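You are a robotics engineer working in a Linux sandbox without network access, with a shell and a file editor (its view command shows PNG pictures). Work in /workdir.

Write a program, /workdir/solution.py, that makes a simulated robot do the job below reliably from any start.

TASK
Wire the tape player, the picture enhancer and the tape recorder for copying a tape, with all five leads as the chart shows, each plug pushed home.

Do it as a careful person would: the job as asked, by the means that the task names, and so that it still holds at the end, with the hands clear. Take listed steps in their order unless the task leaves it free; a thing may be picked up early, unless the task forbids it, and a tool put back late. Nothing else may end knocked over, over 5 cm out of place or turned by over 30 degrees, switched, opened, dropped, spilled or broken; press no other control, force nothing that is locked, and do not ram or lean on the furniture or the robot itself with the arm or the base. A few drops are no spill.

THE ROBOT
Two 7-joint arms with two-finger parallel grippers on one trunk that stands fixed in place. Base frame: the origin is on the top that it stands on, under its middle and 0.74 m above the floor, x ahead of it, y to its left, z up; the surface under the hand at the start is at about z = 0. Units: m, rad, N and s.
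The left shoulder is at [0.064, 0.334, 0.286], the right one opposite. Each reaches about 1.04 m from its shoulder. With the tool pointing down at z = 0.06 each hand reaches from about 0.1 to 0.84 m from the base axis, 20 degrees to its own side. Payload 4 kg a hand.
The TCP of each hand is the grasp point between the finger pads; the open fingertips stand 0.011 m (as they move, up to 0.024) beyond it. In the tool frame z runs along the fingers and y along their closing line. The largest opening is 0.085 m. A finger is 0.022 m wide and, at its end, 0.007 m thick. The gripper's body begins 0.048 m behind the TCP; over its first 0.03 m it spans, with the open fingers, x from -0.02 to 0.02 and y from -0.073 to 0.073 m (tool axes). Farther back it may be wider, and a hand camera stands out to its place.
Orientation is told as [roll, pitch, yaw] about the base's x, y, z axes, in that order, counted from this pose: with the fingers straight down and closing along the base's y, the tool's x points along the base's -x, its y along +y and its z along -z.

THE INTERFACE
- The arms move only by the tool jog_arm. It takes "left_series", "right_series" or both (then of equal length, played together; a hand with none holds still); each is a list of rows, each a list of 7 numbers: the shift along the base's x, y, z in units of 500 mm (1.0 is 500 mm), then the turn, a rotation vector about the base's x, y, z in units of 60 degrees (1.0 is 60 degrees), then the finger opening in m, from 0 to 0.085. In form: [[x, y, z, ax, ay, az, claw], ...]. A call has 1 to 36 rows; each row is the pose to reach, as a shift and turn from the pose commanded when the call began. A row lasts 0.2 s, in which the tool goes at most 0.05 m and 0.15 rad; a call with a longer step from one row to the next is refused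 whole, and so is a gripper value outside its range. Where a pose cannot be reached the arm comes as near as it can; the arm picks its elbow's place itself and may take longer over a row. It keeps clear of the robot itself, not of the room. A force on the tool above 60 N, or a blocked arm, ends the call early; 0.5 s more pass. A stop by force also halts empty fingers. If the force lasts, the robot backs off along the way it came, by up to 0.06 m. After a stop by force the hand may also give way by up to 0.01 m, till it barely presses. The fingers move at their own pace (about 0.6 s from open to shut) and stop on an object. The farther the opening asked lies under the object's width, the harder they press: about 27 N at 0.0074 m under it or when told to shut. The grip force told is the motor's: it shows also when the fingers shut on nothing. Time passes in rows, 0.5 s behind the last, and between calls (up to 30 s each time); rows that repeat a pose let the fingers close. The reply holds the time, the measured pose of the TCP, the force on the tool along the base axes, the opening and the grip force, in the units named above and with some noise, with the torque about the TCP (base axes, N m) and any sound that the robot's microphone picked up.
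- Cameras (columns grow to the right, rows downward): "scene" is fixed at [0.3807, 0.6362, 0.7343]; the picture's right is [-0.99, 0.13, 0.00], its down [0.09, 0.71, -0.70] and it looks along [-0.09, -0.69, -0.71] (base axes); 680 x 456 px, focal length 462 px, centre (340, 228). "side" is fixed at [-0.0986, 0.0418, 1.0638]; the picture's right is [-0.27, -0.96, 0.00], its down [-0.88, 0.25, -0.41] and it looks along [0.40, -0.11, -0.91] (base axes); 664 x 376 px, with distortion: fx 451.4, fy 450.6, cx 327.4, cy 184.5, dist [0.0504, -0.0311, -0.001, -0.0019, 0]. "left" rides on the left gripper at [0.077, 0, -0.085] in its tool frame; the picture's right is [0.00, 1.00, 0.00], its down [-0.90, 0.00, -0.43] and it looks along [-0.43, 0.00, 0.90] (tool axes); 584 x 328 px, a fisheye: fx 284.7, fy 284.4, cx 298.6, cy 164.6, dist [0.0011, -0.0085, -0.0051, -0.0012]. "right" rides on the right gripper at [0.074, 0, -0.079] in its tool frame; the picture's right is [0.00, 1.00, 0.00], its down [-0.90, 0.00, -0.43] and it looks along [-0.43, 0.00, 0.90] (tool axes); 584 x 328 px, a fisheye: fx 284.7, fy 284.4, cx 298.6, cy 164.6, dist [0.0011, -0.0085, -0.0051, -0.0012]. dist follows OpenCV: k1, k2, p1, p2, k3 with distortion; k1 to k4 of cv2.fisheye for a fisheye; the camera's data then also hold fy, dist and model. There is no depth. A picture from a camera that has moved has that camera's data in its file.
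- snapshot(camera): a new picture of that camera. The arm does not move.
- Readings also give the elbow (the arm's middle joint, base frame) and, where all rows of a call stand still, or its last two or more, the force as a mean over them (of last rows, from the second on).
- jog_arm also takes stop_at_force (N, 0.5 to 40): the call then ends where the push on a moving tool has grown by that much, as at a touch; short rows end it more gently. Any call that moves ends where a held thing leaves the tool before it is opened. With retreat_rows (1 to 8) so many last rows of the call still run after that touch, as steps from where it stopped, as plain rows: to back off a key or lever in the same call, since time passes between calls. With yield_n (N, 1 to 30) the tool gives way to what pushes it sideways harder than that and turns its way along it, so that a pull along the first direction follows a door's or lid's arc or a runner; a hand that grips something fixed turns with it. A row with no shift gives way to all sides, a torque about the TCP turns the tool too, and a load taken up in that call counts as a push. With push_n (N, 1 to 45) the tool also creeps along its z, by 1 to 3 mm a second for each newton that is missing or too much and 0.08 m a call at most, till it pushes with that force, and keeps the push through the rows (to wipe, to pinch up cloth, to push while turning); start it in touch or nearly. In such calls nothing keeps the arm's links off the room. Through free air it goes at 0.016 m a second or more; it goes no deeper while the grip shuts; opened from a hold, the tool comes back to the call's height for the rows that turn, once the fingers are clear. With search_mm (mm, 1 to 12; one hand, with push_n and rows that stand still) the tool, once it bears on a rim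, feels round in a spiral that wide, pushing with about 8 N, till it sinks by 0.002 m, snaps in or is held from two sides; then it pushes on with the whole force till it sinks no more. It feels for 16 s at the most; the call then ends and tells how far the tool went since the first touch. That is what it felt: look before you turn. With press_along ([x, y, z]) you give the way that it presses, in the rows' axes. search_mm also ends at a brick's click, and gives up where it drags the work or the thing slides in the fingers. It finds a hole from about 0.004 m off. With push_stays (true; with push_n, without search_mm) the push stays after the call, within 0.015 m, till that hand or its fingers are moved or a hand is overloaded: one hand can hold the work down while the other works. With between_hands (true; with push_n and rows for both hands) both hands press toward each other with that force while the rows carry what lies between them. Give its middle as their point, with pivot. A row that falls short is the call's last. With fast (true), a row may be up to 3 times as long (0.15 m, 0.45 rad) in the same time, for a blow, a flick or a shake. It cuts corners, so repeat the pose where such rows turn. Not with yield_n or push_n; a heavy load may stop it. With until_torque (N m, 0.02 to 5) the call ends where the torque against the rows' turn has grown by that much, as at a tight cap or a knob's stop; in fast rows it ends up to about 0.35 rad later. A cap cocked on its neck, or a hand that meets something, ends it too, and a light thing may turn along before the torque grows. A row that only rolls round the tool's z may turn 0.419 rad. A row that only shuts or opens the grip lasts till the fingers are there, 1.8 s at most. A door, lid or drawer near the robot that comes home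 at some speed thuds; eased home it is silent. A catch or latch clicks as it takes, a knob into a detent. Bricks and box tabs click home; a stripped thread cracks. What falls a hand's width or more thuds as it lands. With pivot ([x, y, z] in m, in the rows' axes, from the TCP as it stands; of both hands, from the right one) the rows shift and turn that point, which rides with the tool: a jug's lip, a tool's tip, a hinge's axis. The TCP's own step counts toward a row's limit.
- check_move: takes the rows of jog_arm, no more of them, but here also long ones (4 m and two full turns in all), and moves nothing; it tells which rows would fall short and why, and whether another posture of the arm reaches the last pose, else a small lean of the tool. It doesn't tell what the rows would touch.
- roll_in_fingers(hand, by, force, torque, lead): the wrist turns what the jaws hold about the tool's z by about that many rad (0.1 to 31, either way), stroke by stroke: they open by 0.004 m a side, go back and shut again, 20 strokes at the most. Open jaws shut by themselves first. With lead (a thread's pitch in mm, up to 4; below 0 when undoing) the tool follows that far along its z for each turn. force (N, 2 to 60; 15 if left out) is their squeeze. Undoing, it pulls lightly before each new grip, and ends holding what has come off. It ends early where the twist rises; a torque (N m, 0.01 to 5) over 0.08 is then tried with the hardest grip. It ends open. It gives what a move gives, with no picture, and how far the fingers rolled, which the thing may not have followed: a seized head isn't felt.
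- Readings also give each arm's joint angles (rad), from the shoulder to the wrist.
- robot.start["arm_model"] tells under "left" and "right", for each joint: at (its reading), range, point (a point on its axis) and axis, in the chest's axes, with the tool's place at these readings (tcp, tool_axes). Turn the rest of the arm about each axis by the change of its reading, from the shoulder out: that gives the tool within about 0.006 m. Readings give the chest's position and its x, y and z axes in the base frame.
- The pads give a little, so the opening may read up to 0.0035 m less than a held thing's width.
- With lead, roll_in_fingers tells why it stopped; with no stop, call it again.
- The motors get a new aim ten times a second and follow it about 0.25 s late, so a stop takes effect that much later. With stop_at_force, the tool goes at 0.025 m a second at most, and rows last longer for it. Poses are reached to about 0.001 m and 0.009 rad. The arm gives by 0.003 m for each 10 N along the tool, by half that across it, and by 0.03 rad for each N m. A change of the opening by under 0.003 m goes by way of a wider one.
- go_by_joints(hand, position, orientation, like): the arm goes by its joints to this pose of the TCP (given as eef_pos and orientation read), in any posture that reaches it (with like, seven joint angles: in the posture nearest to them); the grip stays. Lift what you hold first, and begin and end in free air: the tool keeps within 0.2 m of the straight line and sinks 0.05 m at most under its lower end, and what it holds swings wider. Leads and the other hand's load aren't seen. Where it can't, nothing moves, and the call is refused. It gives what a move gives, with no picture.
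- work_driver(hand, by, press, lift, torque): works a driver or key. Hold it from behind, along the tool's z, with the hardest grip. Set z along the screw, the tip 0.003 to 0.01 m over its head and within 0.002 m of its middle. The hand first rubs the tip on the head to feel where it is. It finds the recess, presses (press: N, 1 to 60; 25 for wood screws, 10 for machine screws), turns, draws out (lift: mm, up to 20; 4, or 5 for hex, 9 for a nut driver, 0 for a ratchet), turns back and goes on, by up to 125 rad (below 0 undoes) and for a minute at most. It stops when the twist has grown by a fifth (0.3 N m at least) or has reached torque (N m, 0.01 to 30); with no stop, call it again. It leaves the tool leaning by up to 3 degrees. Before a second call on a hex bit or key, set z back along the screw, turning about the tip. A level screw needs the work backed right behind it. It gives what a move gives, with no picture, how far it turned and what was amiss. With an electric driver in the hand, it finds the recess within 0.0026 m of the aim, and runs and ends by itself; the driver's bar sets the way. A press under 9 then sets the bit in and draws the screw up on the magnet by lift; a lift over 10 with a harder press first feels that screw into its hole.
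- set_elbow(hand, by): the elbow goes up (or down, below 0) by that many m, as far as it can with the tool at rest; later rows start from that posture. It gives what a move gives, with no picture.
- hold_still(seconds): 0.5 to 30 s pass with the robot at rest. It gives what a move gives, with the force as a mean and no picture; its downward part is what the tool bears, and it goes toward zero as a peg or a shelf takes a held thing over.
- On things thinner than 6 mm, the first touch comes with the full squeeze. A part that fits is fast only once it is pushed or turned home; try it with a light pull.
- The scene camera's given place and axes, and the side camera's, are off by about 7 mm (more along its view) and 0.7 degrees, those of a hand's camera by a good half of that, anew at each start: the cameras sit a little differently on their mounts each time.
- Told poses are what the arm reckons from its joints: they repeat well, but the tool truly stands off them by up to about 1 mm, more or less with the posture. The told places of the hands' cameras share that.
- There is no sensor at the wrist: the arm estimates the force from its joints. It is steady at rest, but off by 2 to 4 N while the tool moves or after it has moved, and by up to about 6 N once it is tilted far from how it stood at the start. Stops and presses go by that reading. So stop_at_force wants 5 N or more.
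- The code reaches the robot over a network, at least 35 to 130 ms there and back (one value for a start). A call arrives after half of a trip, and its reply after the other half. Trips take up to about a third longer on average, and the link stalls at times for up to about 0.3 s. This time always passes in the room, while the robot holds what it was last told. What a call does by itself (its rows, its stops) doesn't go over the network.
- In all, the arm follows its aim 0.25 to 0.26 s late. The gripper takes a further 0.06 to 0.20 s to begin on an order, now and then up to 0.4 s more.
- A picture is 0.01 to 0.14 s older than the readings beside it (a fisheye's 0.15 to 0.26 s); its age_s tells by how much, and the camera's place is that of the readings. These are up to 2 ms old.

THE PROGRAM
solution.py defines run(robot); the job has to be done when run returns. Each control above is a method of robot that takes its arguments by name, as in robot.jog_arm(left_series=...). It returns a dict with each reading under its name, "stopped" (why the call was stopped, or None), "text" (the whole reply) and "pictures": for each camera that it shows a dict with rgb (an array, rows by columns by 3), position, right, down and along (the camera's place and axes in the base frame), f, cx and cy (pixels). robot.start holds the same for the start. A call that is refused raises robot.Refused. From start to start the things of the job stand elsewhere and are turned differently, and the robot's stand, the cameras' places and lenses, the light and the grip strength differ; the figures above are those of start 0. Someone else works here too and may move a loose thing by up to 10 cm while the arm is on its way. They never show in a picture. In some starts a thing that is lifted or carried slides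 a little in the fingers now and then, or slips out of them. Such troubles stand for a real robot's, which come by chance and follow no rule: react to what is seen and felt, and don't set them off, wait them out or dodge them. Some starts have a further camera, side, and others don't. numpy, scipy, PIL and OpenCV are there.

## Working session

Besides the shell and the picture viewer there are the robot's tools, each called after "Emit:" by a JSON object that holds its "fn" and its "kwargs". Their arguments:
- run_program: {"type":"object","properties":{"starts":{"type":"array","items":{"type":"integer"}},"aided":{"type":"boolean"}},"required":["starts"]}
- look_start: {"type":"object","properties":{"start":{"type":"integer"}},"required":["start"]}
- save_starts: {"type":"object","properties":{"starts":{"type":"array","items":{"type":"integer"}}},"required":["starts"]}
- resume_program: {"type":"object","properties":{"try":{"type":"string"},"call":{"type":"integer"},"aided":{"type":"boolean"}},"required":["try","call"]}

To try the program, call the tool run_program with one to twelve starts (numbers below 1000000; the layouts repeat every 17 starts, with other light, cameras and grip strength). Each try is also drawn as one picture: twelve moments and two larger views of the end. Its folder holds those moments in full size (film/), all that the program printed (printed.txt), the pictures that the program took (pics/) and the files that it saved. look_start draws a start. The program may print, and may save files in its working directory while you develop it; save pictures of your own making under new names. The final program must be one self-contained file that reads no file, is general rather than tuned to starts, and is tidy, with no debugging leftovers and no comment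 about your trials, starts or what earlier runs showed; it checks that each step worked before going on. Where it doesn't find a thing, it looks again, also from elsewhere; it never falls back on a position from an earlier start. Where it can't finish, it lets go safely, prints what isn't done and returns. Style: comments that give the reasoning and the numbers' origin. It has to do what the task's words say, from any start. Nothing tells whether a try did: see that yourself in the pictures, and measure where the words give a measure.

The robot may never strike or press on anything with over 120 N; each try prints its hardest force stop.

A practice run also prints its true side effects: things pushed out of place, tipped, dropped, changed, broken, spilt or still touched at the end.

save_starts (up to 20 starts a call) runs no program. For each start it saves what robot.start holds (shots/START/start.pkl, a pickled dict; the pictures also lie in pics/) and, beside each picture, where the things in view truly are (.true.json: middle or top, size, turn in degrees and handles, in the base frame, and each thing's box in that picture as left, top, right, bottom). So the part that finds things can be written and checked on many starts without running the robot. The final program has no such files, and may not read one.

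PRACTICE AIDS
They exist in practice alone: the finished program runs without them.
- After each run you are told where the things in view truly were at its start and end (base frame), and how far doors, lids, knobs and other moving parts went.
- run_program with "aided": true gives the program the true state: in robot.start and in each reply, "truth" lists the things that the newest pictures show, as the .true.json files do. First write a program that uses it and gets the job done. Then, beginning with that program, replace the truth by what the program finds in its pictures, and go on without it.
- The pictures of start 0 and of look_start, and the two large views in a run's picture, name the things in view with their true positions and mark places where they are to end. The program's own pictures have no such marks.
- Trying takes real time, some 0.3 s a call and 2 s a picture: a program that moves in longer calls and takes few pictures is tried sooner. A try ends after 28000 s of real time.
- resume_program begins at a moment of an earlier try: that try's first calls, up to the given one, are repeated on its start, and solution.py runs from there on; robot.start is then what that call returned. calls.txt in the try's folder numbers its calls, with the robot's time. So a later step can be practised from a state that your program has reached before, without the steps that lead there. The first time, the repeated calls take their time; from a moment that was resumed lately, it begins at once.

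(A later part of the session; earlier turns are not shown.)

```bash
cd /workdir && sed -n 330,720p src/80_job.py
```

```text
        self.let_go(carry)

    def lay_back(self, carry):
        """Goes back along the carry with what the fingers hold, lets go and rises."""
        body, hand = self.body, carry.hand
        if body.opening[hand] == 0 and body.gap(hand) > SHUT:
            here, way = body.tool(hand), [carry.grasp.tool, *carry.way, carry.way_out[0]]
            leg = np.argmin([segment_distance(here[:3, 3], a[:3, 3], b[:3, 3])
                             for a, b in zip(way, way[1:])])
            body.jog(hand, steps_through([here, *way[leg:0:-1]], 0.015))
            for _ in range(2):   # the first stop may be only a taut lead going slack
                body.jog(hand, steps_through([body.tool(hand), way[0]], 0.005), stop_at_force=7)
        body.grip(hand, max(READY_GAP, carry.grasp.gap))
        body.jog(hand, steps_through([body.tool(hand), body.aloft(body.tool(hand))], 0.02))

    def press(self, socket):
        """Takes hold of a plug that stands in its socket, and pushes it home."""
        if socket not in self.room.seated:
            return
        body, lean = self.body, self.room.seated.pop(socket)   # it is no obstacle to this hold
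        carry = Planner(body).pressing(socket)
        self.room.seated[socket] = lean
        if carry is None:
            raise Setback(f"no way to press the {LEAD_OF[socket]} plug")
        self.get_ready(carry)
        try:
            body.lower(carry.hand, *carry.way_in[:2])
            body.feel(carry.hand, carry.way_in[2])
            body.grip(carry.hand, 0.0)
            if body.gap(carry.hand) < BARREL_RADIUS:   # something else covered the hole
                del self.room.seated[socket]
            self.check_hold(carry)
            self.bear_down(carry.hand)
        finally:
            self.let_go(carry)

    def swing_out(self, socket):
        """Swings the socket's lead round its other, seated plug and out onto the table; tells
        whether it did."""
        self.hemmed.discard(socket)
        other = PARTNER[socket]
        if other not in self.room.seated:
            return False
        seated = Plug(LEAD_OF[other], self.room.socket(other) + BARREL_LENGTH / 2 * EZ, -EZ)
        cable, views = self.follow_cable(seated.colour, seated.tail)
        axis = unit(cable[-1] - cable[-2])
        free = Plug(seated.colour, cable[-1] + (PLUG_LENGTH - BARREL_LENGTH / 2) * axis, axis)
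        planner = Planner(self.body, free, cable[::-1], Ground(views, free, self.room), whim=0.5)
        carry = planner.swinging(other)
        if carry:
            self.carry_out(carry, free)
            self.sighted[free.colour] = []
        return carry is not None

    # Handling devices

    def unpin(self, socket):
        """Lifts a device off the cable of this socket's plug, if one stands on it."""
        planner, colour = self.study(socket), LEAD_OF[socket]
        if not planner.pinned():
            so_far = np.r_[planner.plug.tail[:1], planner.cable]
            planner.cable, _ = self.follow_cable(colour, so_far)
        if planner.pinned():
            self.measure(planner.pinned()[0])
        pinned = planner.pinned()
        # The enhancer is light enough to tip up under a shove.
        if pinned and (pinned[0].name != "enhancer" and self.heave(*pinned) or self.shove(*pinned)):
            self.caught.insert(0, socket)
        elif len(planner.cable) * CABLE_STEP > 0.9 * CABLE_LENGTH[colour]:
            self.caught = [s for s in self.caught if s != PARTNER[socket]]   # all of it was seen

    def make_room(self, plug):
        """Shoves a device back that stands too close to the plug; tells whether it did."""
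        balls = np.c_[plug.point([0, 0.02, 0.04]), [0.045] * 3]   # what a skewed hand needs
        return plug.centre[2] < 0.035 and any(
            self.shove(device, balls) for device in self.room.devices.values()
            if device.distance(plug.centre) < 0.04)

    def put_back(self, device):
        """A cable has dragged the device along, which may have strained the plugs as well."""
        seated, away = set(self.room.seated), device.place - self.first_places[device.name]
        self.left_at[device.name] = device
        for socket in seated & {(device.name, label) for label in device.sockets}:
            self.strained |= seated & {socket, PARTNER[socket]}
        if norm(away[:2]) > 0.035 or abs(away[2]) > 0.33:   # two thirds of what is allowed
            self.shove(device, np.empty((0, 4)))

    def shove(self, device, balls):
        """Shoves the device back, off the balls; tells whether there was a way to do so."""
        goal = place_behind(self.room, device, self.first_places[device.name], balls, heaved=False)
        if goal is None or self.device_moves >= MOST_DEVICE_MOVES:
            return False
        body, move = self.body, goal.place - device.place
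        offset = shove_offset(device, norm(move[:2]), move[2])
        spot = device.size * [-0.5, 0, 1] + [0, offset, -0.028]
        start, end = outward(device.frame, spot), outward(goal.frame, spot)
        # The fingers rub upward, which takes the weight off the front feet.
        carry = Planner(body).shoving(device, start, end - start + 0.014 * EZ)
        if carry is None:
            return False
        self.device_moves += 1
        self.get_ready(carry)
        hand = carry.hand
        try:
            body.grip(hand, 0.0)
            body.lower(hand, *carry.way_in[:2])
            body.feel(hand, carry.way_in[2])
            for _ in range(2):   # the second makes up for what the arm gave in the first
                path = steps_through([body.tool(hand), *carry.way], 0.005)
                body.jog(hand, path, stop_at_force=35)
        finally:
            body.jog(hand, steps_through([body.tool(hand), *carry.way_in[1::-1]], 0.015))
            body.grip(hand, READY_GAP)
        self.measure(goal)
        return True

    def heave(self, device, balls):
        """Lifts the device back, off the balls; tells whether there was a way to do so."""
        goal = place_behind(self.room, device, self.first_places[device.name], balls, heaved=True)
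        if goal is None:
            return False
        body, motion = self.body, goal.frame @ np.linalg.inv(device.frame)
        holds = clasp(body, device, motion)
        if holds is None:
            return False
        self.device_moves += 1
        near, far = hands_for(device.place)
        body.make_way(far)
        for hand in (far, near):
            route = body.route(hand, [holds[hand][1]])
            if route is None:
                raise Setback(f"no clear way for the {hand} arm")
            body.go_by_joints(hand, route)
        try:
            for hand, (way, _) in holds.items():
                body.grip(hand, 0.0)
                body.lower(hand, *way[:2])
                body.feel(hand, way[2])
            body.heave(motion)
        finally:
            for hand, (way, _) in holds.items():
                beside = shifted(body.tool(hand), (way[1] - way[2])[:3, 3])
                body.jog(hand, [beside] * 2 + steps_through([beside, body.aloft(beside)], 0.015))
                body.grip(hand, READY_GAP)
        self.measure(goal)
        return True

    # What to do next

    def advance(self, socket):
        """Seats a plug in the socket, or moves it to where that can be done next time."""
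        if socket in self.hemmed and self.swing_out(socket):
            return
        self.hemmed.add(socket)   # unless all goes well
        planner = self.study(socket)
        plug = planner.plug
        for end in CHART[plug.colour]:
            if norm(plug.point(0) - self.room.socket(end)) < 0.012 and plug.axis[2] < -0.95:
                self.note_standing(end)
                return
        seating = planner.seating(socket)
        # A short cable may spring its plug back from wherever it is laid near by.
        laid_twice = (self.tries[socket] - self.setbacks[socket]) % 3 == 2
        if not seating and laid_twice and plug.colour in SHORT_LEADS and self.swing_out(socket):
            return
        # Every fourth try lays the plug elsewhere, in case its place is what makes it fail.
        shifting = planner.shifting(socket) if not seating or self.tries[socket] % 4 == 0 else None
        carry = shifting or seating
        # A hold that is much askew or far along the cable is less sure than a shove.
        if not seating and (not shifting or shifting.cost > 2.6) and self.make_room(plug):
            self.hemmed.remove(socket)
            return
        if carry is None:
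            self.body.shunned.clear()
            raise Setback(f"no way to take the {plug.colour} plug where it lies")
        if self.setbacks[socket] % 4:
            self.hemmed.remove(socket)
        self.carry_out(carry, plug, None if shifting else socket)
        self.hemmed.discard(socket)
        for other in self.sighted[plug.colour]:
            other.centre = other.towed(carry.end[:3, 3], arched=not shifting)
        if shifting:
            centre = outward(carry.end, (carry.grasp.station - BARREL_LENGTH / 2) * EX)
            self.sighted[plug.colour].append(Plug(plug.colour, centre, carry.end[:3, 0], 1.0))

    def hems_mate(self, socket):
        """Whether beginning a long lead at this socket would tow its other plug up to a device."""
        room, colour = self.room, LEAD_OF[socket]
        if colour in SHORT_LEADS or PARTNER[socket] in room.seated:
            return False
        moves = [(plug.centre, plug.towed(room.socket(socket)))
                 for plug in self.sighted[colour] if plug.match > 0.35]
        return any(norm(end - start) > 0.03 and device.distance(end) < 0.04
                   for start, end in moves for device in room.devices.values())

    def next_socket(self, left):
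        """A socket that gives trouble waits, as other moves may free its lead. So does one whose
        lead is better begun at the other end, and with it those further out on its device."""
        later = [s for s in left if self.hems_mate(s) and not self.hems_mate(PARTNER[s])]

        def rank(socket):
            waits = any(s[0] == socket[0] and ORDER.index(s) <= ORDER.index(socket) for s in later)
            return ORDER.index(socket) + 0.4 * self.setbacks[socket] + 3.5 * waits

        return min(left, key=rank)

    def look_around(self):
        self.find_devices()
        for ahead, aside in ((-0.12, -0.42), (-0.17, -0.15), (-0.12, 0.42), (-0.17, 0.15)):
            self.survey(ahead, aside, CHART)
        devices, sighted = self.room.devices, self.sighted
        self.first_places = {name: device.place for name, device in devices.items()}
        self.left_at = dict(devices)
        self.caught = [socket for socket in ORDER if any(
            runs_into(plug, devices[socket[0]]) for plug in sighted[LEAD_OF[socket]])]
        self.caught += [socket for socket in ORDER if socket not in self.caught and any(
            stands_between(sighted[LEAD_OF[socket]], device) for device in devices.values())]

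    def work(self):
        body, devices, seated = self.body, self.room.devices, self.room.seated
        pops, finished = body.pops, False
        while True:
            left = [s for s in ORDER if s not in seated and self.tries[s] < MOST_TRIES
                    and body.reading["time"] < MOST_TIME]
            # After a pop, and once at the end, all plugs are checked.
            if body.pops > pops or not (left or finished):
                self.unsure |= set(seated)
                self.loose = list(seated)[::-1]
            pops, finished = body.pops, not left
            # A lead is pressed when it is done, before later ones hang in the hand's way.
            strained = [s for s in self.strained if PARTNER[s] in seated or not left]
            dragged = [d for d in devices.values() if d.apart(self.left_at[d.name]) > 0.012]
            try:
                if self.unsure:
                    self.review()
                elif dragged:
                    self.put_back(dragged[0])
                elif self.loose and not self.all_snapped():
                    self.press(self.loose.pop(0))
                elif strained:
                    self.strained.remove(min(strained))
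                    self.press(min(strained))
                elif self.caught and self.device_moves < MOST_DEVICE_MOVES - 2:
                    self.unpin(self.caught.pop(0))
                elif left:
                    socket = self.next_socket(left)
                    self.tries[socket] += 1
                    self.setbacks[socket] += 1   # unless all goes well
                    self.advance(socket)
                    self.setbacks[socket] -= 1
                else:
                    return
            except Setback as setback:
                print(f"Setback: {setback}.")


def run(robot):
    job = Job(robot)
    try:
        job.look_around()
        job.work()
        for hand in HANDS:
            job.body.make_way(hand)
    except Setback as setback:
        print(f"Stopped: {setback}.")
    undone = [socket for socket in ORDER if job.room is None or socket not in job.room.seated]
    for device, label in undone:
        print(f"Not done: the {LEAD_OF[device, label]} lead is not in the {device}'s {label}.")
    if not undone:
        print("All ten plugs are home.")
```

Emit:
{"fn": "run_program", "kwargs": {"starts": [204,205,206,207,208,209,210,211,212,213,217,220]}}

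```text
start 204: the program ran to its end; ended at 1118 s after 437 calls; force stops 0; side effects: none; picture: runs/040_start204/film.png
truly, at the start (base frame, m): yellow lead middle [0.275, 0.15, 0.002]; yellow plug middle [0.28, 0.322, 0.007], turned 2.0 degrees; yellow plug middle [0.271, -0.022, 0.007], turned 3.0 degrees; green lead middle [0.323, -0.346, 0.002]; green plug middle [0.272, -0.182, 0.007], turned -168.0 degrees; green plug middle [0.374, -0.51, 0.007], turned 22.0 degrees; white lead middle [0.183, -0.064, 0.002]; white plug middle [0.169, 0.261, 0.006], turned -179.0 degrees; white plug middle [0.196, -0.389, 0.006], turned -7.0 degrees; red lead middle [0.197, -0.066, 0.003]; red plug middle [0.224, 0.264, 0.007], turned 58.0 degrees; red plug middle [0.165, -0.395, 0.007], turned -7.0 degrees; blue lead middle [0.15, -0.168, 0.003]; blue plug middle [0.09, 0.23, 0.006], turned 8.0 degrees; blue plug middle [0.204, -0.567, 0.006], turned -173.0 degrees; wiring chart middle [0.578, -0.094, 0.186], turned -88.0 degrees
truly, at the end (base frame, m): yellow lead middle [0.349, -0.042, 0.167]; yellow plug middle [0.36, 0.034, 0.089], turned -117.0 degrees; yellow plug middle [0.357, -0.083, 0.074], turned 94.0 degrees; green lead middle [0.365, -0.24, 0.114]; green plug middle [0.358, -0.143, 0.074], turned 174.0 degrees; green plug middle [0.37, -0.287, 0.089], turned -55.0 degrees; white lead middle [0.328, -0.101, 0.078]; white plug middle [0.355, 0.134, 0.089], turned -10.0 degrees; white plug middle [0.382, -0.336, 0.089], turned -67.0 degrees; red lead middle [0.33, -0.146, 0.08]; red plug middle [0.357, 0.084, 0.089], turned -124.0 degrees; red plug middle [0.394, -0.385, 0.09], turned 175.0 degrees; blue lead middle [0.328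, -0.132, 0.078]; blue plug middle [0.352, 0.184, 0.087], turned -144.0 degrees; blue plug middle [0.406, -0.433, 0.087], turned -122.0 degrees
Setback: the plug did not snap in.
Setback: the arm has no room for that move.
All ten plugs are home.

start 205: the program ran to its end; ended at 682 s after 287 calls; force stops 0; side effects: none; picture: runs/040_start205/film.png
truly, at the start (base frame, m): yellow lead middle [0.269, 0.042, 0.002]; yellow plug middle [0.292, 0.213, 0.007], turned 167.0 degrees; yellow plug middle [0.246, -0.128, 0.007], turned -6.0 degrees; green lead middle [0.293, -0.271, 0.002]; green plug middle [0.301, -0.099, 0.007], turned 3.0 degrees; green plug middle [0.285, -0.442, 0.007], turned 1.0 degrees; white lead middle [0.297, 0.014, 0.002]; white plug middle [0.333, 0.343, 0.006], turned 174.0 degrees; white plug middle [0.252, -0.315, 0.006], turned -7.0 degrees; red lead middle [0.212, -0.041, 0.002]; red plug middle [0.24, 0.29, 0.007], turned 0.0 degrees; red plug middle [0.153, -0.365, 0.007], turned -20.0 degrees; blue lead middle [0.237, -0.061, 0.002]; blue plug middle [0.288, 0.34, 0.007], turned 5.0 degrees; blue plug middle [0.186, -0.461, 0.006], turned -10.0 degrees; tape recorder middle [0.462, -0.285, 0.038], turned -90.0 degrees
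truly, at the end (base frame, m): yellow lead middle [0.394, 0.003, 0.17]; yellow plug middle [0.413, 0.077, 0.09], turned -120.0 degrees; yellow plug middle [0.396, -0.037, 0.074], turned -176.0 degrees; green lead middle [0.377, -0.172, 0.153]; green plug middle [0.397, -0.097, 0.074], turned 134.0 degrees; green plug middle [0.409, -0.211, 0.089], turned -55.0 degrees; white lead middle [0.371, -0.037, 0.093]; white plug middle [0.403, 0.176, 0.089], turned -116.0 degrees; white plug middle [0.409, -0.261, 0.089], turned 23.0 degrees; red lead middle [0.36, -0.084, 0.077]; red plug middle [0.408, 0.126, 0.089], turned -100.0 degrees; red plug middle [0.409, -0.31, 0.089], turned -149.0 degrees; blue lead middle [0.347, -0.066, 0.072]; blue plug middle [0.398, 0.226, 0.087], turned -96.0 degrees; blue plug middle [0.409, -0.361, 0.087], turned -146.0 degrees
All ten plugs are home.

start 206: the program ran to its end; ended at 966 s after 401 calls; force stops 0; side effects: none; picture: runs/040_start206/film.png
truly, at the start (base frame, m): yellow lead middle [0.29, 0.216, 0.002]; yellow plug middle [0.274, 0.387, 0.007], turned 9.0 degrees; yellow plug middle [0.306, 0.045, 0.007], turned 10.0 degrees; green lead middle [0.267, -0.177, 0.002]; green plug middle [0.256, -0.005, 0.007], turned 9.0 degrees; green plug middle [0.277, -0.348, 0.007], turned 7.0 degrees; white lead middle [0.202, 0.007, 0.002]; white plug middle [0.198, 0.339, 0.007], turned 8.0 degrees; white plug middle [0.205, -0.324, 0.006], turned 2.0 degrees; red lead middle [0.227, 0.082, 0.002]; red plug middle [0.215, 0.414, 0.007], turned 5.0 degrees; red plug middle [0.239, -0.249, 0.007], turned 10.0 degrees; blue lead middle [0.157, 0.026, 0.002]; blue plug middle [0.144, 0.43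, 0.007], turned 10.0 degrees; blue plug middle [0.17, -0.378, 0.006], turned 3.0 degrees; tape recorder middle [0.424, -0.195, 0.038], turned -89.0 degrees
truly, at the end (base frame, m): yellow lead middle [0.386, 0.073, 0.104]; yellow plug middle [0.396, 0.176, 0.09], turned -98.0 degrees; yellow plug middle [0.374, 0.056, 0.075], turned 72.0 degrees; green lead middle [0.34, -0.072, 0.155]; green plug middle [0.381, -0.004, 0.074], turned 152.0 degrees; green plug middle [0.369, -0.121, 0.089], turned -79.0 degrees; white lead middle [0.337, 0.045, 0.074]; white plug middle [0.385, 0.276, 0.089], turned -29.0 degrees; white plug middle [0.37, -0.171, 0.089], turned -54.0 degrees; red lead middle [0.33, 0.014, 0.086]; red plug middle [0.391, 0.226, 0.089], turned -128.0 degrees; red plug middle [0.372, -0.221, 0.089], turned -139.0 degrees; blue lead middle [0.335, 0.022, 0.074]; blue plug middle [0.38, 0.326, 0.087], turned -111.0 degrees; blue plug middle [0.372, -0.271, 0.087], turned -61.0 degrees
Setback: the arm has no room for that move.
All ten plugs are home.

start 207: the program crashed; ended at 1519 s after 746 calls; force stops 4, the hardest at 60 N; side effects: pressed on wallx- with the arm or base; picture: runs/040_start207/film.png
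truly, at the start (base frame, m): yellow lead middle [0.404, 0.018, 0.031]; yellow plug middle [0.348, 0.167, 0.007], turned -167.0 degrees; yellow plug middle [0.527, -0.07, 0.067], turned 73.0 degrees; green lead middle [0.408, -0.378, 0.002]; green plug middle [0.39, -0.209, 0.007], turned 4.0 degrees; green plug middle [0.451, -0.543, 0.006], turned 19.0 degrees; white lead middle [0.315, -0.038, 0.002]; white plug middle [0.298, 0.293, 0.007], turned 11.0 degrees; white plug middle [0.335, -0.369, 0.006], turned 5.0 degrees; red lead middle [0.254, -0.216, 0.002]; red plug middle [0.195, 0.11, 0.007], turned 12.0 degrees; red plug middle [0.313, -0.542, 0.007], turned 18.0 degrees; blue lead middle [0.365, -0.258, 0.004]; blue plug middle [0.322, 0.11, 0.008], turned -76.0 degrees; blue plug middle [0.36, -0.656, 0.007], turned 6.0 degrees; tape player middle [0.511, 0.102, 0.038], turned -91.0 degrees
truly, at the end (base frame, m): yellow lead middle [0.461, -0.055, 0.053]; yellow plug middle [0.488, -0.074, 0.074], turned 166.0 degrees; yellow plug middle [0.399, -0.135, 0.007], turned -178.0 degrees; green lead middle [0.436, -0.252, 0.086]; green plug middle [0.49, -0.135, 0.074], turned -93.0 degrees; green plug middle [0.402, -0.396, 0.012], turned -140.0 degrees; white lead middle [0.314, -0.038, 0.002]; white plug middle [0.297, 0.293, 0.007], turned 1.0 degrees; white plug middle [0.335, -0.37, 0.007], turned 177.0 degrees; red lead middle [0.261, -0.22, 0.002]; red plug middle [0.197, 0.1, 0.007], turned 26.0 degrees; red plug middle [0.312, -0.542, 0.007], turned 2.0 degrees; blue lead middle [0.378, -0.13, 0.005]; blue plug middle [0.31, 0.233, 0.007], turned -134.0 degrees; blue plug middle [0.356, -0.526, 0.007], turned 1.0 degrees; picture enhancer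 middle [0.506, -0.104, 0.03], turned -88.0 degrees
easured one).
Setback: the fingers came down on something.
Setback: the fingers came down on something.
Setback: the fingers came down on something.
Setback: the fingers came down on something.
Setback: the right arm did not get there (stopped (right hand): the force on the tool passed its limit at 60 N (the readings are from after the stop); the commanded pose is now the measured one).
Setback: the left arm did not get there (None).
Setback: the right arm was stopped (stopped in row 11 (right hand): the force on the tool passed its limit at 60 N (the readings are from after the stop); the commanded pose is now the measured one).
Setback: the left arm did not get there (None).
Setback: the right arm did not get there (None).
Setback: the lead is caught.
Setback: the fingers came down on something.
Setback: the right arm did not get there (stopped (right hand): the force on the tool passed its limit at 60 N (the readings are from after the stop); the commanded pose is now the measured one).
Setback: the plug did not snap in.
Setback: the lead is caught.
Setback: the right arm was stopped (stopped in row 9 (right hand): the arm was blocked (upper arm on something outside); the commanded pose is now the measured one).
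Setback: the right arm was stopped (stopped in row 9 (right hand): the arm was blocked (upper arm on something outside); the commanded pose is now the measured one).
Setback: the left arm did not get there (None).
Setback: the robot refused: it found no way there; nothing moved.
Setback: the right arm did not get there (stopped (right hand): the arm was blocked; the commanded pose is now the measured one).
Setback: the lead is caught.
Setback: the left arm did not get there (None).
Setback: the lead is caught.
Setback: the right arm was stopped (stopped in row 15 (right hand): the arm was blocked (upper arm on something outside); the commanded pose is now the measured one).
Setback: the lead is caught.
Traceback (most recent call last):
  File "solution.py", line 2444, in run
    job.work()
    ~~~~~~~~^^
  File "solution.py", line 2432, in work
    self.advance(socket)
    ~~~~~~~~~~~~^^^^^^^^
  File "solution.py", line 2354, in advance
    self.hemmed.remove(socket)
    ~~~~~~~~~~~~~~~~~~^^^^^^^^
KeyError: ('player', 'VIDEO OUT')

start 208: the program ran to its end; ended at 869 s after 373 calls; force stops 0; side effects: none; picture: runs/040_start208/film.png
truly, at the start (base frame, m): yellow lead middle [0.375, 0.257, 0.002]; yellow plug middle [0.374, 0.428, 0.007], turned 4.0 degrees; yellow plug middle [0.376, 0.085, 0.007], turned 5.0 degrees; green lead middle [0.338, -0.253, 0.002]; green plug middle [0.354, -0.082, 0.007], turned 1.0 degrees; green plug middle [0.322, -0.423, 0.007], turned 1.0 degrees; white lead middle [0.308, 0.075, 0.003]; white plug middle [0.311, 0.404, 0.006], turned 2.0 degrees; white plug middle [0.232, -0.242, 0.007], turned 152.0 degrees; red lead middle [0.313, -0.016, 0.003]; red plug middle [0.295, 0.312, 0.006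], turned 5.0 degrees; red plug middle [0.352, -0.342, 0.007], turned -151.0 degrees; blue lead middle [0.235, 0.015, 0.002]; blue plug middle [0.211, 0.418, 0.007], turned 12.0 degrees; blue plug middle [0.259, -0.389, 0.006], turned 5.0 degrees; tape recorder middle [0.525, -0.235, 0.038], turned -89.0 degrees
truly, at the end (base frame, m): yellow lead middle [0.462, 0.119, 0.124]; yellow plug middle [0.449, 0.154, 0.089], turned -105.0 degrees; yellow plug middle [0.478, 0.02, 0.074], turned -176.0 degrees; green lead middle [0.458, -0.097, 0.168]; green plug middle [0.483, -0.04, 0.074], turned -29.0 degrees; green plug middle [0.47, -0.161, 0.089], turned -66.0 degrees; white lead middle [0.423, 0.022, 0.076]; white plug middle [0.445, 0.254, 0.089], turned -81.0 degrees; white plug middle [0.471, -0.211, 0.089], turned -86.0 degrees; red lead middle [0.425, -0.029, 0.078]; red plug middle [0.447, 0.204, 0.089], turned 74.0 degrees; red plug middle [0.472, -0.261, 0.089], turned 87.0 degrees; blue lead middle [0.417, -0.006, 0.071]; blue plug middle [0.443, 0.304, 0.087], turned -83.0 degrees; blue plug middle [0.473, -0.311, 0.087], turned -128.0 degrees
Setback: the fingers are 0.0 mm apart, which is no proper hold.
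Setback: the plug is not where it was measured.
Setback: the arm has no room for that move.
All ten plugs are home.

start 209: the program ran to its end; ended at 752 s after 339 calls; force stops 0; side effects: none; picture: runs/040_start209/film.png
truly, at the start (base frame, m): yellow lead middle [0.35, 0.235, 0.002]; yellow plug middle [0.339, 0.407, 0.007], turned 7.0 degrees; yellow plug middle [0.362, 0.064, 0.007], turned 12.0 degrees; green lead middle [0.298, -0.154, 0.007]; green plug middle [0.382, -0.014, 0.006], turned 141.0 degrees; green plug middle [0.314, -0.309, 0.006], turned 27.0 degrees; white lead middle [0.341, 0.084, 0.007]; white plug middle [0.299, 0.387, 0.006], turned -2.0 degrees; white plug middle [0.256, -0.189, 0.008], turned -89.0 degrees; red lead middle [0.315, -0.13, 0.002]; red plug middle [0.283, 0.2, 0.006], turned 4.0 degrees; red plug middle [0.348, -0.459, 0.007], turned 10.0 degrees; blue lead middle [0.24, -0.088, 0.002]; blue plug middle [0.276, 0.315, 0.007], turned 3.0 degrees; blue plug middle [0.203, -0.49, 0.006], turned -4.0 degrees; tape recorder middle [0.506, -0.247, 0.038], turned -91.0 degrees
truly, at the end (base frame, m): yellow lead middle [0.458, 0.057, 0.103]; yellow plug middle [0.451, 0.133, 0.089], turned -102.0 degrees; yellow plug middle [0.494, 0.009, 0.074], turned -112.0 degrees; green lead middle [0.442, -0.118, 0.101]; green plug middle [0.495, -0.051, 0.075], turned -77.0 degrees; green plug middle [0.455, -0.171, 0.089], turned 33.0 degrees; white lead middle [0.449, 0.01, 0.108]; white plug middle [0.454, 0.233, 0.089], turned -119.0 degrees; white plug middle [0.453, -0.221, 0.089], turned -55.0 degrees; red lead middle [0.407, -0.039, 0.078]; red plug middle [0.453, 0.184, 0.09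], turned -145.0 degrees; red plug middle [0.452, -0.271, 0.089], turned -88.0 degrees; blue lead middle [0.408, -0.02, 0.07]; blue plug middle [0.456, 0.283, 0.087], turned -101.0 degrees; blue plug middle [0.451, -0.321, 0.087], turned -115.0 degrees
All ten plugs are home.

start 210: the program ran to its end; ended at 787 s after 336 calls; force stops 0; side effects: none; picture: runs/040_start210/film.png
truly, at the start (base frame, m): yellow lead middle [0.385, 0.194, 0.002]; yellow plug middle [0.426, 0.361, 0.007], turned -10.0 degrees; yellow plug middle [0.344, 0.027, 0.007], turned -9.0 degrees; green lead middle [0.385, -0.302, 0.002]; green plug middle [0.379, -0.13, 0.007], turned 7.0 degrees; green plug middle [0.391, -0.473, 0.007], turned 6.0 degrees; white lead middle [0.332, -0.123, 0.002]; white plug middle [0.35, 0.207, 0.006], turned 168.0 degrees; white plug middle [0.333, -0.455, 0.006], turned 1.0 degrees; red lead middle [0.295, -0.034, 0.002]; red plug middle [0.331, 0.295, 0.007], turned -6.0 degrees; red plug middle [0.259, -0.364, 0.007], turned 2.0 degrees; blue lead middle [0.216, -0.195, 0.002]; blue plug middle [0.211, 0.209, 0.007], turned 9.0 degrees; blue plug middle [0.221, -0.599, 0.006], turned 2.0 degrees; tape player middle [0.513, 0.151, 0.038], turned -93.0 degrees
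truly, at the end (base frame, m): yellow lead middle [0.466, 0.044, 0.107]; yellow plug middle [0.456, 0.078, 0.089], turned 22.0 degrees; yellow plug middle [0.487, -0.042, 0.074], turned -18.0 degrees; green lead middle [0.476, -0.153, 0.171]; green plug middle [0.484, -0.102, 0.074], turned -100.0 degrees; green plug middle [0.46, -0.212, 0.09], turned -71.0 degrees; white lead middle [0.404, -0.051, 0.084]; white plug middle [0.461, 0.179, 0.09], turned 45.0 degrees; white plug middle [0.458, -0.261, 0.089], turned -72.0 degrees; red lead middle [0.41, -0.081, 0.076]; red plug middle [0.458, 0.128, 0.089], turned -100.0 degrees; red plug middle [0.456, -0.311, 0.089], turned 171.0 degrees; blue lead middle [0.403, -0.067, 0.068]; blue plug middle [0.463, 0.228, 0.087], turned -108.0 degrees; blue plug middle [0.453, -0.361, 0.087], turned -107.0 degrees
Setback: the left arm did not get there (None).
All ten plugs are home.

start 211: the program ran to its end; ended at 1532 s after 690 calls; force stops 0; side effects: none; picture: runs/040_start211/film.png
truly, at the start (base frame, m): yellow lead middle [0.334, 0.212, 0.007]; yellow plug middle [0.368, 0.381, 0.006], turned -13.0 degrees; yellow plug middle [0.287, 0.048, 0.006], turned 162.0 degrees; green lead middle [0.382, -0.22, 0.002]; green plug middle [0.353, -0.051, 0.007], turned 15.0 degrees; green plug middle [0.41, -0.39, 0.007], turned 14.0 degrees; white lead middle [0.319, 0.029, 0.003]; white plug middle [0.305, 0.358, 0.006], turned -3.0 degrees; white plug middle [0.311, -0.298, 0.006], turned 169.0 degrees; red lead middle [0.315, -0.067, 0.002]; red plug middle [0.38, 0.257, 0.007], turned -13.0 degrees; red plug middle [0.278, -0.395, 0.007], turned 1.0 degrees; blue lead middle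 [0.218, 0.126, 0.002]; blue plug middle [0.19, 0.53, 0.007], turned 12.0 degrees; blue plug middle [0.246, -0.277, 0.006], turned 5.0 degrees; tape player middle [0.499, 0.258, 0.038], turned -89.0 degrees
truly, at the end (base frame, m): yellow lead middle [0.465, 0.108, 0.168]; yellow plug middle [0.475, 0.182, 0.089], turned 54.0 degrees; yellow plug middle [0.437, 0.065, 0.075], turned 142.0 degrees; green lead middle [0.418, -0.065, 0.16]; green plug middle [0.443, 0.006, 0.074], turned 107.0 degrees; green plug middle [0.438, -0.113, 0.089], turned -50.0 degrees; white lead middle [0.408, 0.058, 0.076]; white plug middle [0.471, 0.281, 0.089], turned -73.0 degrees; white plug middle [0.44, -0.163, 0.089], turned -52.0 degrees; red lead middle [0.414, 0.014, 0.078]; red plug middle [0.473, 0.231, 0.089], turned -108.0 degrees; red plug middle [0.442, -0.213, 0.089], turned -143.0 degrees; blue lead middle [0.418, 0.046, 0.079]; blue plug middle [0.469, 0.332, 0.087], turned 60.0 degrees; blue plug middle [0.444, -0.263, 0.087], turned -165.0 degrees
Setback: the lead is caught.
Setback: the fingers are 7.6 mm apart, which is no proper hold.
Setback: the fingers are 0.0 mm apart, which is no proper hold.
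Setback: the fingers are 0.0 mm apart, which is no proper hold.
All ten plugs are home.

start 212: the program ran to its end; ended at 726 s after 298 calls; force stops 0; side effects: none; picture: runs/040_start212/film.png
truly, at the start (base frame, m): yellow lead middle [0.365, 0.202, 0.002]; yellow plug middle [0.363, 0.373, 0.007], turned 13.0 degrees; yellow plug middle [0.367, 0.03, 0.007], turned 2.0 degrees; green lead middle [0.397, -0.167, 0.002]; green plug middle [0.41, 0.005, 0.007], turned 1.0 degrees; green plug middle [0.383, -0.338, 0.007], turned -1.0 degrees; white lead middle [0.311, -0.016, 0.002]; white plug middle [0.323, 0.313, 0.007], turned 113.0 degrees; white plug middle [0.301, -0.347, 0.007], turned 0.0 degrees; red lead middle [0.349, -0.092, 0.003]; red plug middle [0.274, 0.222, 0.006], turned 29.0 degrees; red plug middle [0.378, -0.421, 0.006], turned -175.0 degrees; blue lead middle [0.247, -0.119, 0.002]; blue plug middle [0.239, 0.285, 0.007], turned 9.0 degrees; blue plug middle [0.255, -0.523, 0.006], turned 2.0 degrees; tape player middle [0.503, 0.208, 0.038], turned -84.0 degrees
truly, at the end (base frame, m): yellow lead middle [0.466, 0.096, 0.108]; yellow plug middle [0.458, 0.129, 0.089], turned 20.0 degrees; yellow plug middle [0.483, 0.016, 0.075], turned -18.0 degrees; green lead middle [0.465, -0.101, 0.17]; green plug middle [0.486, -0.044, 0.074], turned -158.0 degrees; green plug middle [0.453, -0.175, 0.089], turned 170.0 degrees; white lead middle [0.405, 0.001, 0.075]; white plug middle [0.448, 0.228, 0.089], turned -91.0 degrees; white plug middle [0.457, -0.225, 0.089], turned -71.0 degrees; red lead middle [0.412, -0.048, 0.078]; red plug middle [0.453, 0.178, 0.089], turned -120.0 degrees; red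 plug middle [0.46, -0.275, 0.089], turned -74.0 degrees; blue lead middle [0.406, -0.029, 0.069]; blue plug middle [0.443, 0.278, 0.087], turned -87.0 degrees; blue plug middle [0.464, -0.325, 0.087], turned -103.0 degrees
All ten plugs are home.

start 213: the program ran to its end; ended at 791 s after 316 calls; force stops 0; side effects: none; picture: runs/040_start213/film.png
truly, at the start (base frame, m): yellow lead middle [0.36, 0.13, 0.002]; yellow plug middle [0.394, 0.296, 0.007], turned -21.0 degrees; yellow plug middle [0.357, -0.041, 0.007], turned 4.0 degrees; green lead middle [0.326, -0.28, 0.003]; green plug middle [0.352, -0.113, 0.007], turned -82.0 degrees; green plug middle [0.34, -0.449, 0.007], turned 130.0 degrees; white lead middle [0.34, 0.072, 0.002]; white plug middle [0.342, 0.404, 0.007], turned -2.0 degrees; white plug middle [0.341, -0.26, 0.006], turned 1.0 degrees; red lead middle [0.289, -0.004, 0.002]; red plug middle [0.303, 0.327, 0.007], turned 0.0 degrees; red plug middle [0.275, -0.335, 0.007], turned 4.0 degrees; blue lead middle [0.215, -0.087, 0.002]; blue plug middle [0.227, 0.317, 0.007], turned 7.0 degrees; blue plug middle [0.202, -0.491, 0.006], turned -1.0 degrees; tape player middle [0.498, 0.175, 0.038], turned -92.0 degrees
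truly, at the end (base frame, m): yellow lead middle [0.417, 0.031, 0.164]; yellow plug middle [0.443, 0.101, 0.089], turned 36.0 degrees; yellow plug middle [0.437, -0.03, 0.075], turned 15.0 degrees; green lead middle [0.454, -0.172, 0.165]; green plug middle [0.442, -0.089, 0.074], turned -42.0 degrees; green plug middle [0.465, -0.225, 0.089], turned -92.0 degrees; white lead middle [0.406, -0.028, 0.092]; white plug middle [0.446, 0.201, 0.089], turned -119.0 degrees; white plug middle [0.465, -0.274, 0.089], turned 173.0 degrees; red lead middle [0.409, -0.079, 0.085]; red plug middle [0.444, 0.151, 0.089], turned -135.0 degrees; red plug middle [0.465, -0.325, 0.089], turned -150.0 degrees; blue lead middle [0.415, -0.062, 0.071]; blue plug middle [0.447, 0.251, 0.087], turned -87.0 degrees; blue plug middle [0.465, -0.375, 0.087], turned -127.0 degrees
All ten plugs are home.

start 217: the program ran to its end; ended at 946 s after 411 calls; force stops 0; side effects: none; picture: runs/040_start217/film.png
truly, at the start (base frame, m): yellow lead middle [0.32, 0.084, 0.007]; yellow plug middle [0.342, 0.254, 0.006], turned -7.0 degrees; yellow plug middle [0.284, -0.084, 0.007], turned 170.0 degrees; green lead middle [0.334, -0.156, 0.004]; green plug middle [0.288, 0.009, 0.006], turned 19.0 degrees; green plug middle [0.364, -0.325, 0.006], turned -171.0 degrees; white lead middle [0.364, -0.101, 0.003]; white plug middle [0.293, 0.223, 0.006], turned 7.0 degrees; white plug middle [0.423, -0.426, 0.007], turned 50.0 degrees; red lead middle [0.335, 0.074, 0.002]; red plug middle [0.383, 0.4, 0.007], turned -5.0 degrees; red plug middle [0.28, -0.25, 0.007], turned 173.0 degrees; blue lead middle [0.269, 0.023, 0.002]; blue plug middle [0.264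, 0.427, 0.007], turned 8.0 degrees; blue plug middle [0.275, -0.381, 0.006], turned 2.0 degrees; tape recorder middle [0.5, -0.255, 0.038], turned -90.0 degrees
truly, at the end (base frame, m): yellow lead middle [0.459, 0.059, 0.168]; yellow plug middle [0.442, 0.142, 0.089], turned -39.0 degrees; yellow plug middle [0.475, 0.014, 0.074], turned -177.0 degrees; green lead middle [0.451, -0.113, 0.165]; green plug middle [0.474, -0.046, 0.074], turned 24.0 degrees; green plug middle [0.462, -0.193, 0.089], turned -50.0 degrees; white lead middle [0.459, -0.016, 0.117]; white plug middle [0.452, 0.241, 0.089], turned 135.0 degrees; white plug middle [0.471, -0.242, 0.089], turned -79.0 degrees; red lead middle [0.444, -0.042, 0.1]; red plug middle [0.447, 0.192, 0.089], turned -31.0 degrees; red plug middle [0.48, -0.292, 0.09], turned -143.0 degrees; blue lead middle [0.421, -0.026, 0.078]; blue plug middle [0.457, 0.291, 0.087], turned -96.0 degrees; blue plug middle [0.489, -0.34, 0.087], turned -158.0 degrees
Setback: the plug did not snap in.
Setback: the fingers are 0.0 mm apart, which is no proper hold.
All ten plugs are home.

start 220: the program ran to its end; ended at 821 s after 382 calls; force stops 0; side effects: none; picture: runs/040_start220/film.png
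truly, at the start (base frame, m): yellow lead middle [0.362, 0.202, 0.002]; yellow plug middle [0.372, 0.374, 0.007], turned 0.0 degrees; yellow plug middle [0.353, 0.031, 0.007], turned 2.0 degrees; green lead middle [0.36, -0.263, 0.002]; green plug middle [0.376, -0.092, 0.007], turned 0.0 degrees; green plug middle [0.344, -0.434, 0.007], turned -2.0 degrees; white lead middle [0.421, 0.119, 0.002]; white plug middle [0.448, 0.45, 0.007], turned 174.0 degrees; white plug middle [0.394, -0.211, 0.006], turned -3.0 degrees; red lead middle [0.249, 0.045, 0.002]; red plug middle [0.296, 0.372, 0.006], turned -11.0 degrees; red plug middle [0.192, -0.278, 0.007], turned 173.0 degrees; blue lead middle [0.238, -0.08, 0.003]; blue plug middle [0.219, 0.312, 0.007], turned 160.0 degrees; blue plug middle [0.299, -0.472, 0.006], turned 6.0 degrees; tape player middle [0.512, 0.224, 0.038], turned -89.0 degrees
truly, at the end (base frame, m): yellow lead middle [0.471, 0.085, 0.167]; yellow plug middle [0.476, 0.173, 0.089], turned -116.0 degrees; yellow plug middle [0.477, 0.014, 0.074], turned 161.0 degrees; green lead middle [0.453, -0.113, 0.167]; green plug middle [0.47, -0.046, 0.074], turned 82.0 degrees; green plug middle [0.464, -0.182, 0.089], turned -72.0 degrees; white lead middle [0.44, 0.025, 0.093]; white plug middle [0.493, 0.271, 0.089], turned -107.0 degrees; white plug middle [0.464, -0.231, 0.089], turned -138.0 degrees; red lead middle [0.433, -0.025, 0.082]; red plug middle [0.484, 0.222, 0.089], turned -112.0 degrees; red plug middle [0.464, -0.282, 0.089], turned -100.0 degrees; blue lead middle [0.437, -0.004, 0.085]; blue plug middle [0.502, 0.321, 0.087], turned -115.0 degrees; blue plug middle [0.465, -0.332, 0.087], turned -59.0 degrees
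All ten plugs are home.
```

```bash
cd /workdir && ls runs/040_start207 && cat runs/040_start207/printed.txt | cut -c1-200 && head -c 1500 runs/040_start207/calls.txt && ls runs/040_start207/pics | wc -l
```

```text
calls.txt
film
film.png
pics
printed.txt
solution.py
Setback: the right arm was stopped (stopped in row 6 (right hand): the arm was blocked; the commanded pose is now the measured one).
Setback: the right arm did not get there (stopped (right hand): the arm was blocked; the commanded pose is now the measured one).
Setback: the fingers came down on something.
Setback: the fingers came down on something.
Setback: the fingers came down on something.
Setback: the fingers came down on something.
Setback: the right arm did not get there (stopped (right hand): the force on the tool passed its limit at 60 N (the readings are from after the stop); the commanded pose is now the measured one).
Setback: the left arm did not get there (None).
Setback: the right arm was stopped (stopped in row 11 (right hand): the force on the tool passed its limit at 60 N (the readings are from after the stop); the commanded pose is now the measured one).
Setback: the left arm did not get there (None).
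Setback: the right arm did not get there (None).
Setback: the lead is caught.
Setback: the fingers came down on something.
Setback: the right arm did not get there (stopped (right hand): the force on the tool passed its limit at 60 N (the readings are from after the stop); the commanded pose is now the measured one).
Setback: the plug did not snap in.
Setback: the lead is caught.
Setback: the right arm was stopped (stopped in row 9 (right hand): the arm was blocked (upper arm on something outside); the commanded pose is now the measured one).
Setback: the right arm was stopped (stopped in row 9 (right hand): the arm was blocked (upper arm on something outside); the commanded pose is now the measured one).
Setback: the left arm did not get there (None).
Setback: the robot refused: it found no way there; nothing moved.
Setback: the right arm did not get there (stopped (right hand): the arm was blocked; the commanded pose is now the measured one).
Setback: the lead is caught.
Setback: the left arm did not get there (None).
Setback: the lead is caught.
Setback: the right arm was stopped (stopped in row 15 (right hand): the arm was blocked (upper arm on something outside); the commanded pose is now the measured one).
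Setback: the lead is caught.
Traceback (most recent call last):
  File "solution.py", line 2444, in run
    job.work()
    ~~~~~~~~^^
  File "solution.py", line 2432, in work
    self.advance(socket)
    ~~~~~~~~~~~~^^^^^^^^
  File "solution.py", line 2354, in advance
    self.hemmed.remove(socket)
    ~~~~~~~~~~~~~~~~~~^^^^^^^^
KeyError: ('player', 'VIDEO OUT')
1 1.6 s jog_arm
2 3.3 s jog_arm
3 6.7 s jog_arm
4 8.3 s jog_arm
5 8.6 s snapshot
6 12.8 s jog_arm
7 15.8 s jog_arm
8 16.7 s jog_arm
9 16.8 s snapshot
10 19.7 s jog_arm
11 20.5 s jog_arm
12 20.6 s snapshot
13 23.8 s jog_arm
14 25.3 s jog_arm
15 25.4 s snapshot
16 28.9 s jog_arm
17 29.7 s jog_arm
18 29.8 s snapshot
19 31.9 s jog_arm
20 35.0 s jog_arm
21 36.3 s go_by_joints
22 40.2 s jog_arm
23 41.0 s jog_arm
24 41.1 s snapshot
25 43.6 s jog_arm
26 44.5 s jog_arm
27 44.6 s snapshot
28 46.6 s jog_arm
29 47.4 s jog_arm
30 47.5 s snapshot
31 49.6 s jog_arm
32 50.4 s jog_arm
33 50.5 s snapshot
34 53.0 s jog_arm
35 53.8 s jog_arm
36 54.0 s snapshot
37 58.2 s jog_arm
38 61.0 s jog_arm
39 63.6 s jog_arm
40 64.5 s jog_arm
41 64.6 s snapshot
42 69.5 s go_by_joints
43 70.3 s jog_arm
44 70.5 s snapshot
45 74.4 s jog_arm
46 75.2 s jog_arm
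47 75.3 s snapshot
48 77.3 s jog_arm
49 78.1 s jog_arm
50 78.3 s snapshot
51 82.0 s jog_arm
52 82.8 s jog_arm
53 82.9 s snapshot
54 85.3 s jog_arm
55 86.1 s jog_arm
56 86.2 s snapshot
57 89.3 s jog_arm
58 90.1 s jog_arm
59 90.2 s snapshot
60 96.2 s jog_arm
61 98.2 s go_by_joints
62 101.1 s go_by_joints
63 104.2 s go_by_joints
64 108.4 s go_by_joints
65 110.8 s go_by_joints
66 112.3 s jog_arm
67 112.4 s snapshot
68 113.8 s jog_arm
69 114.8 s jog_arm
70 115.8 s jog_arm
71 120.1 s jog_arm
72 123.2 s jog_arm
73 127.2 s jog_arm
74 128.2 s jog_arm
75 128.2 s snapshot
76 131.5 s jog_arm
77 132.3 s jog_arm
78 132.4 s snapshot
79 137.8 s jog_arm
80 141.9 s jog_arm
318
```

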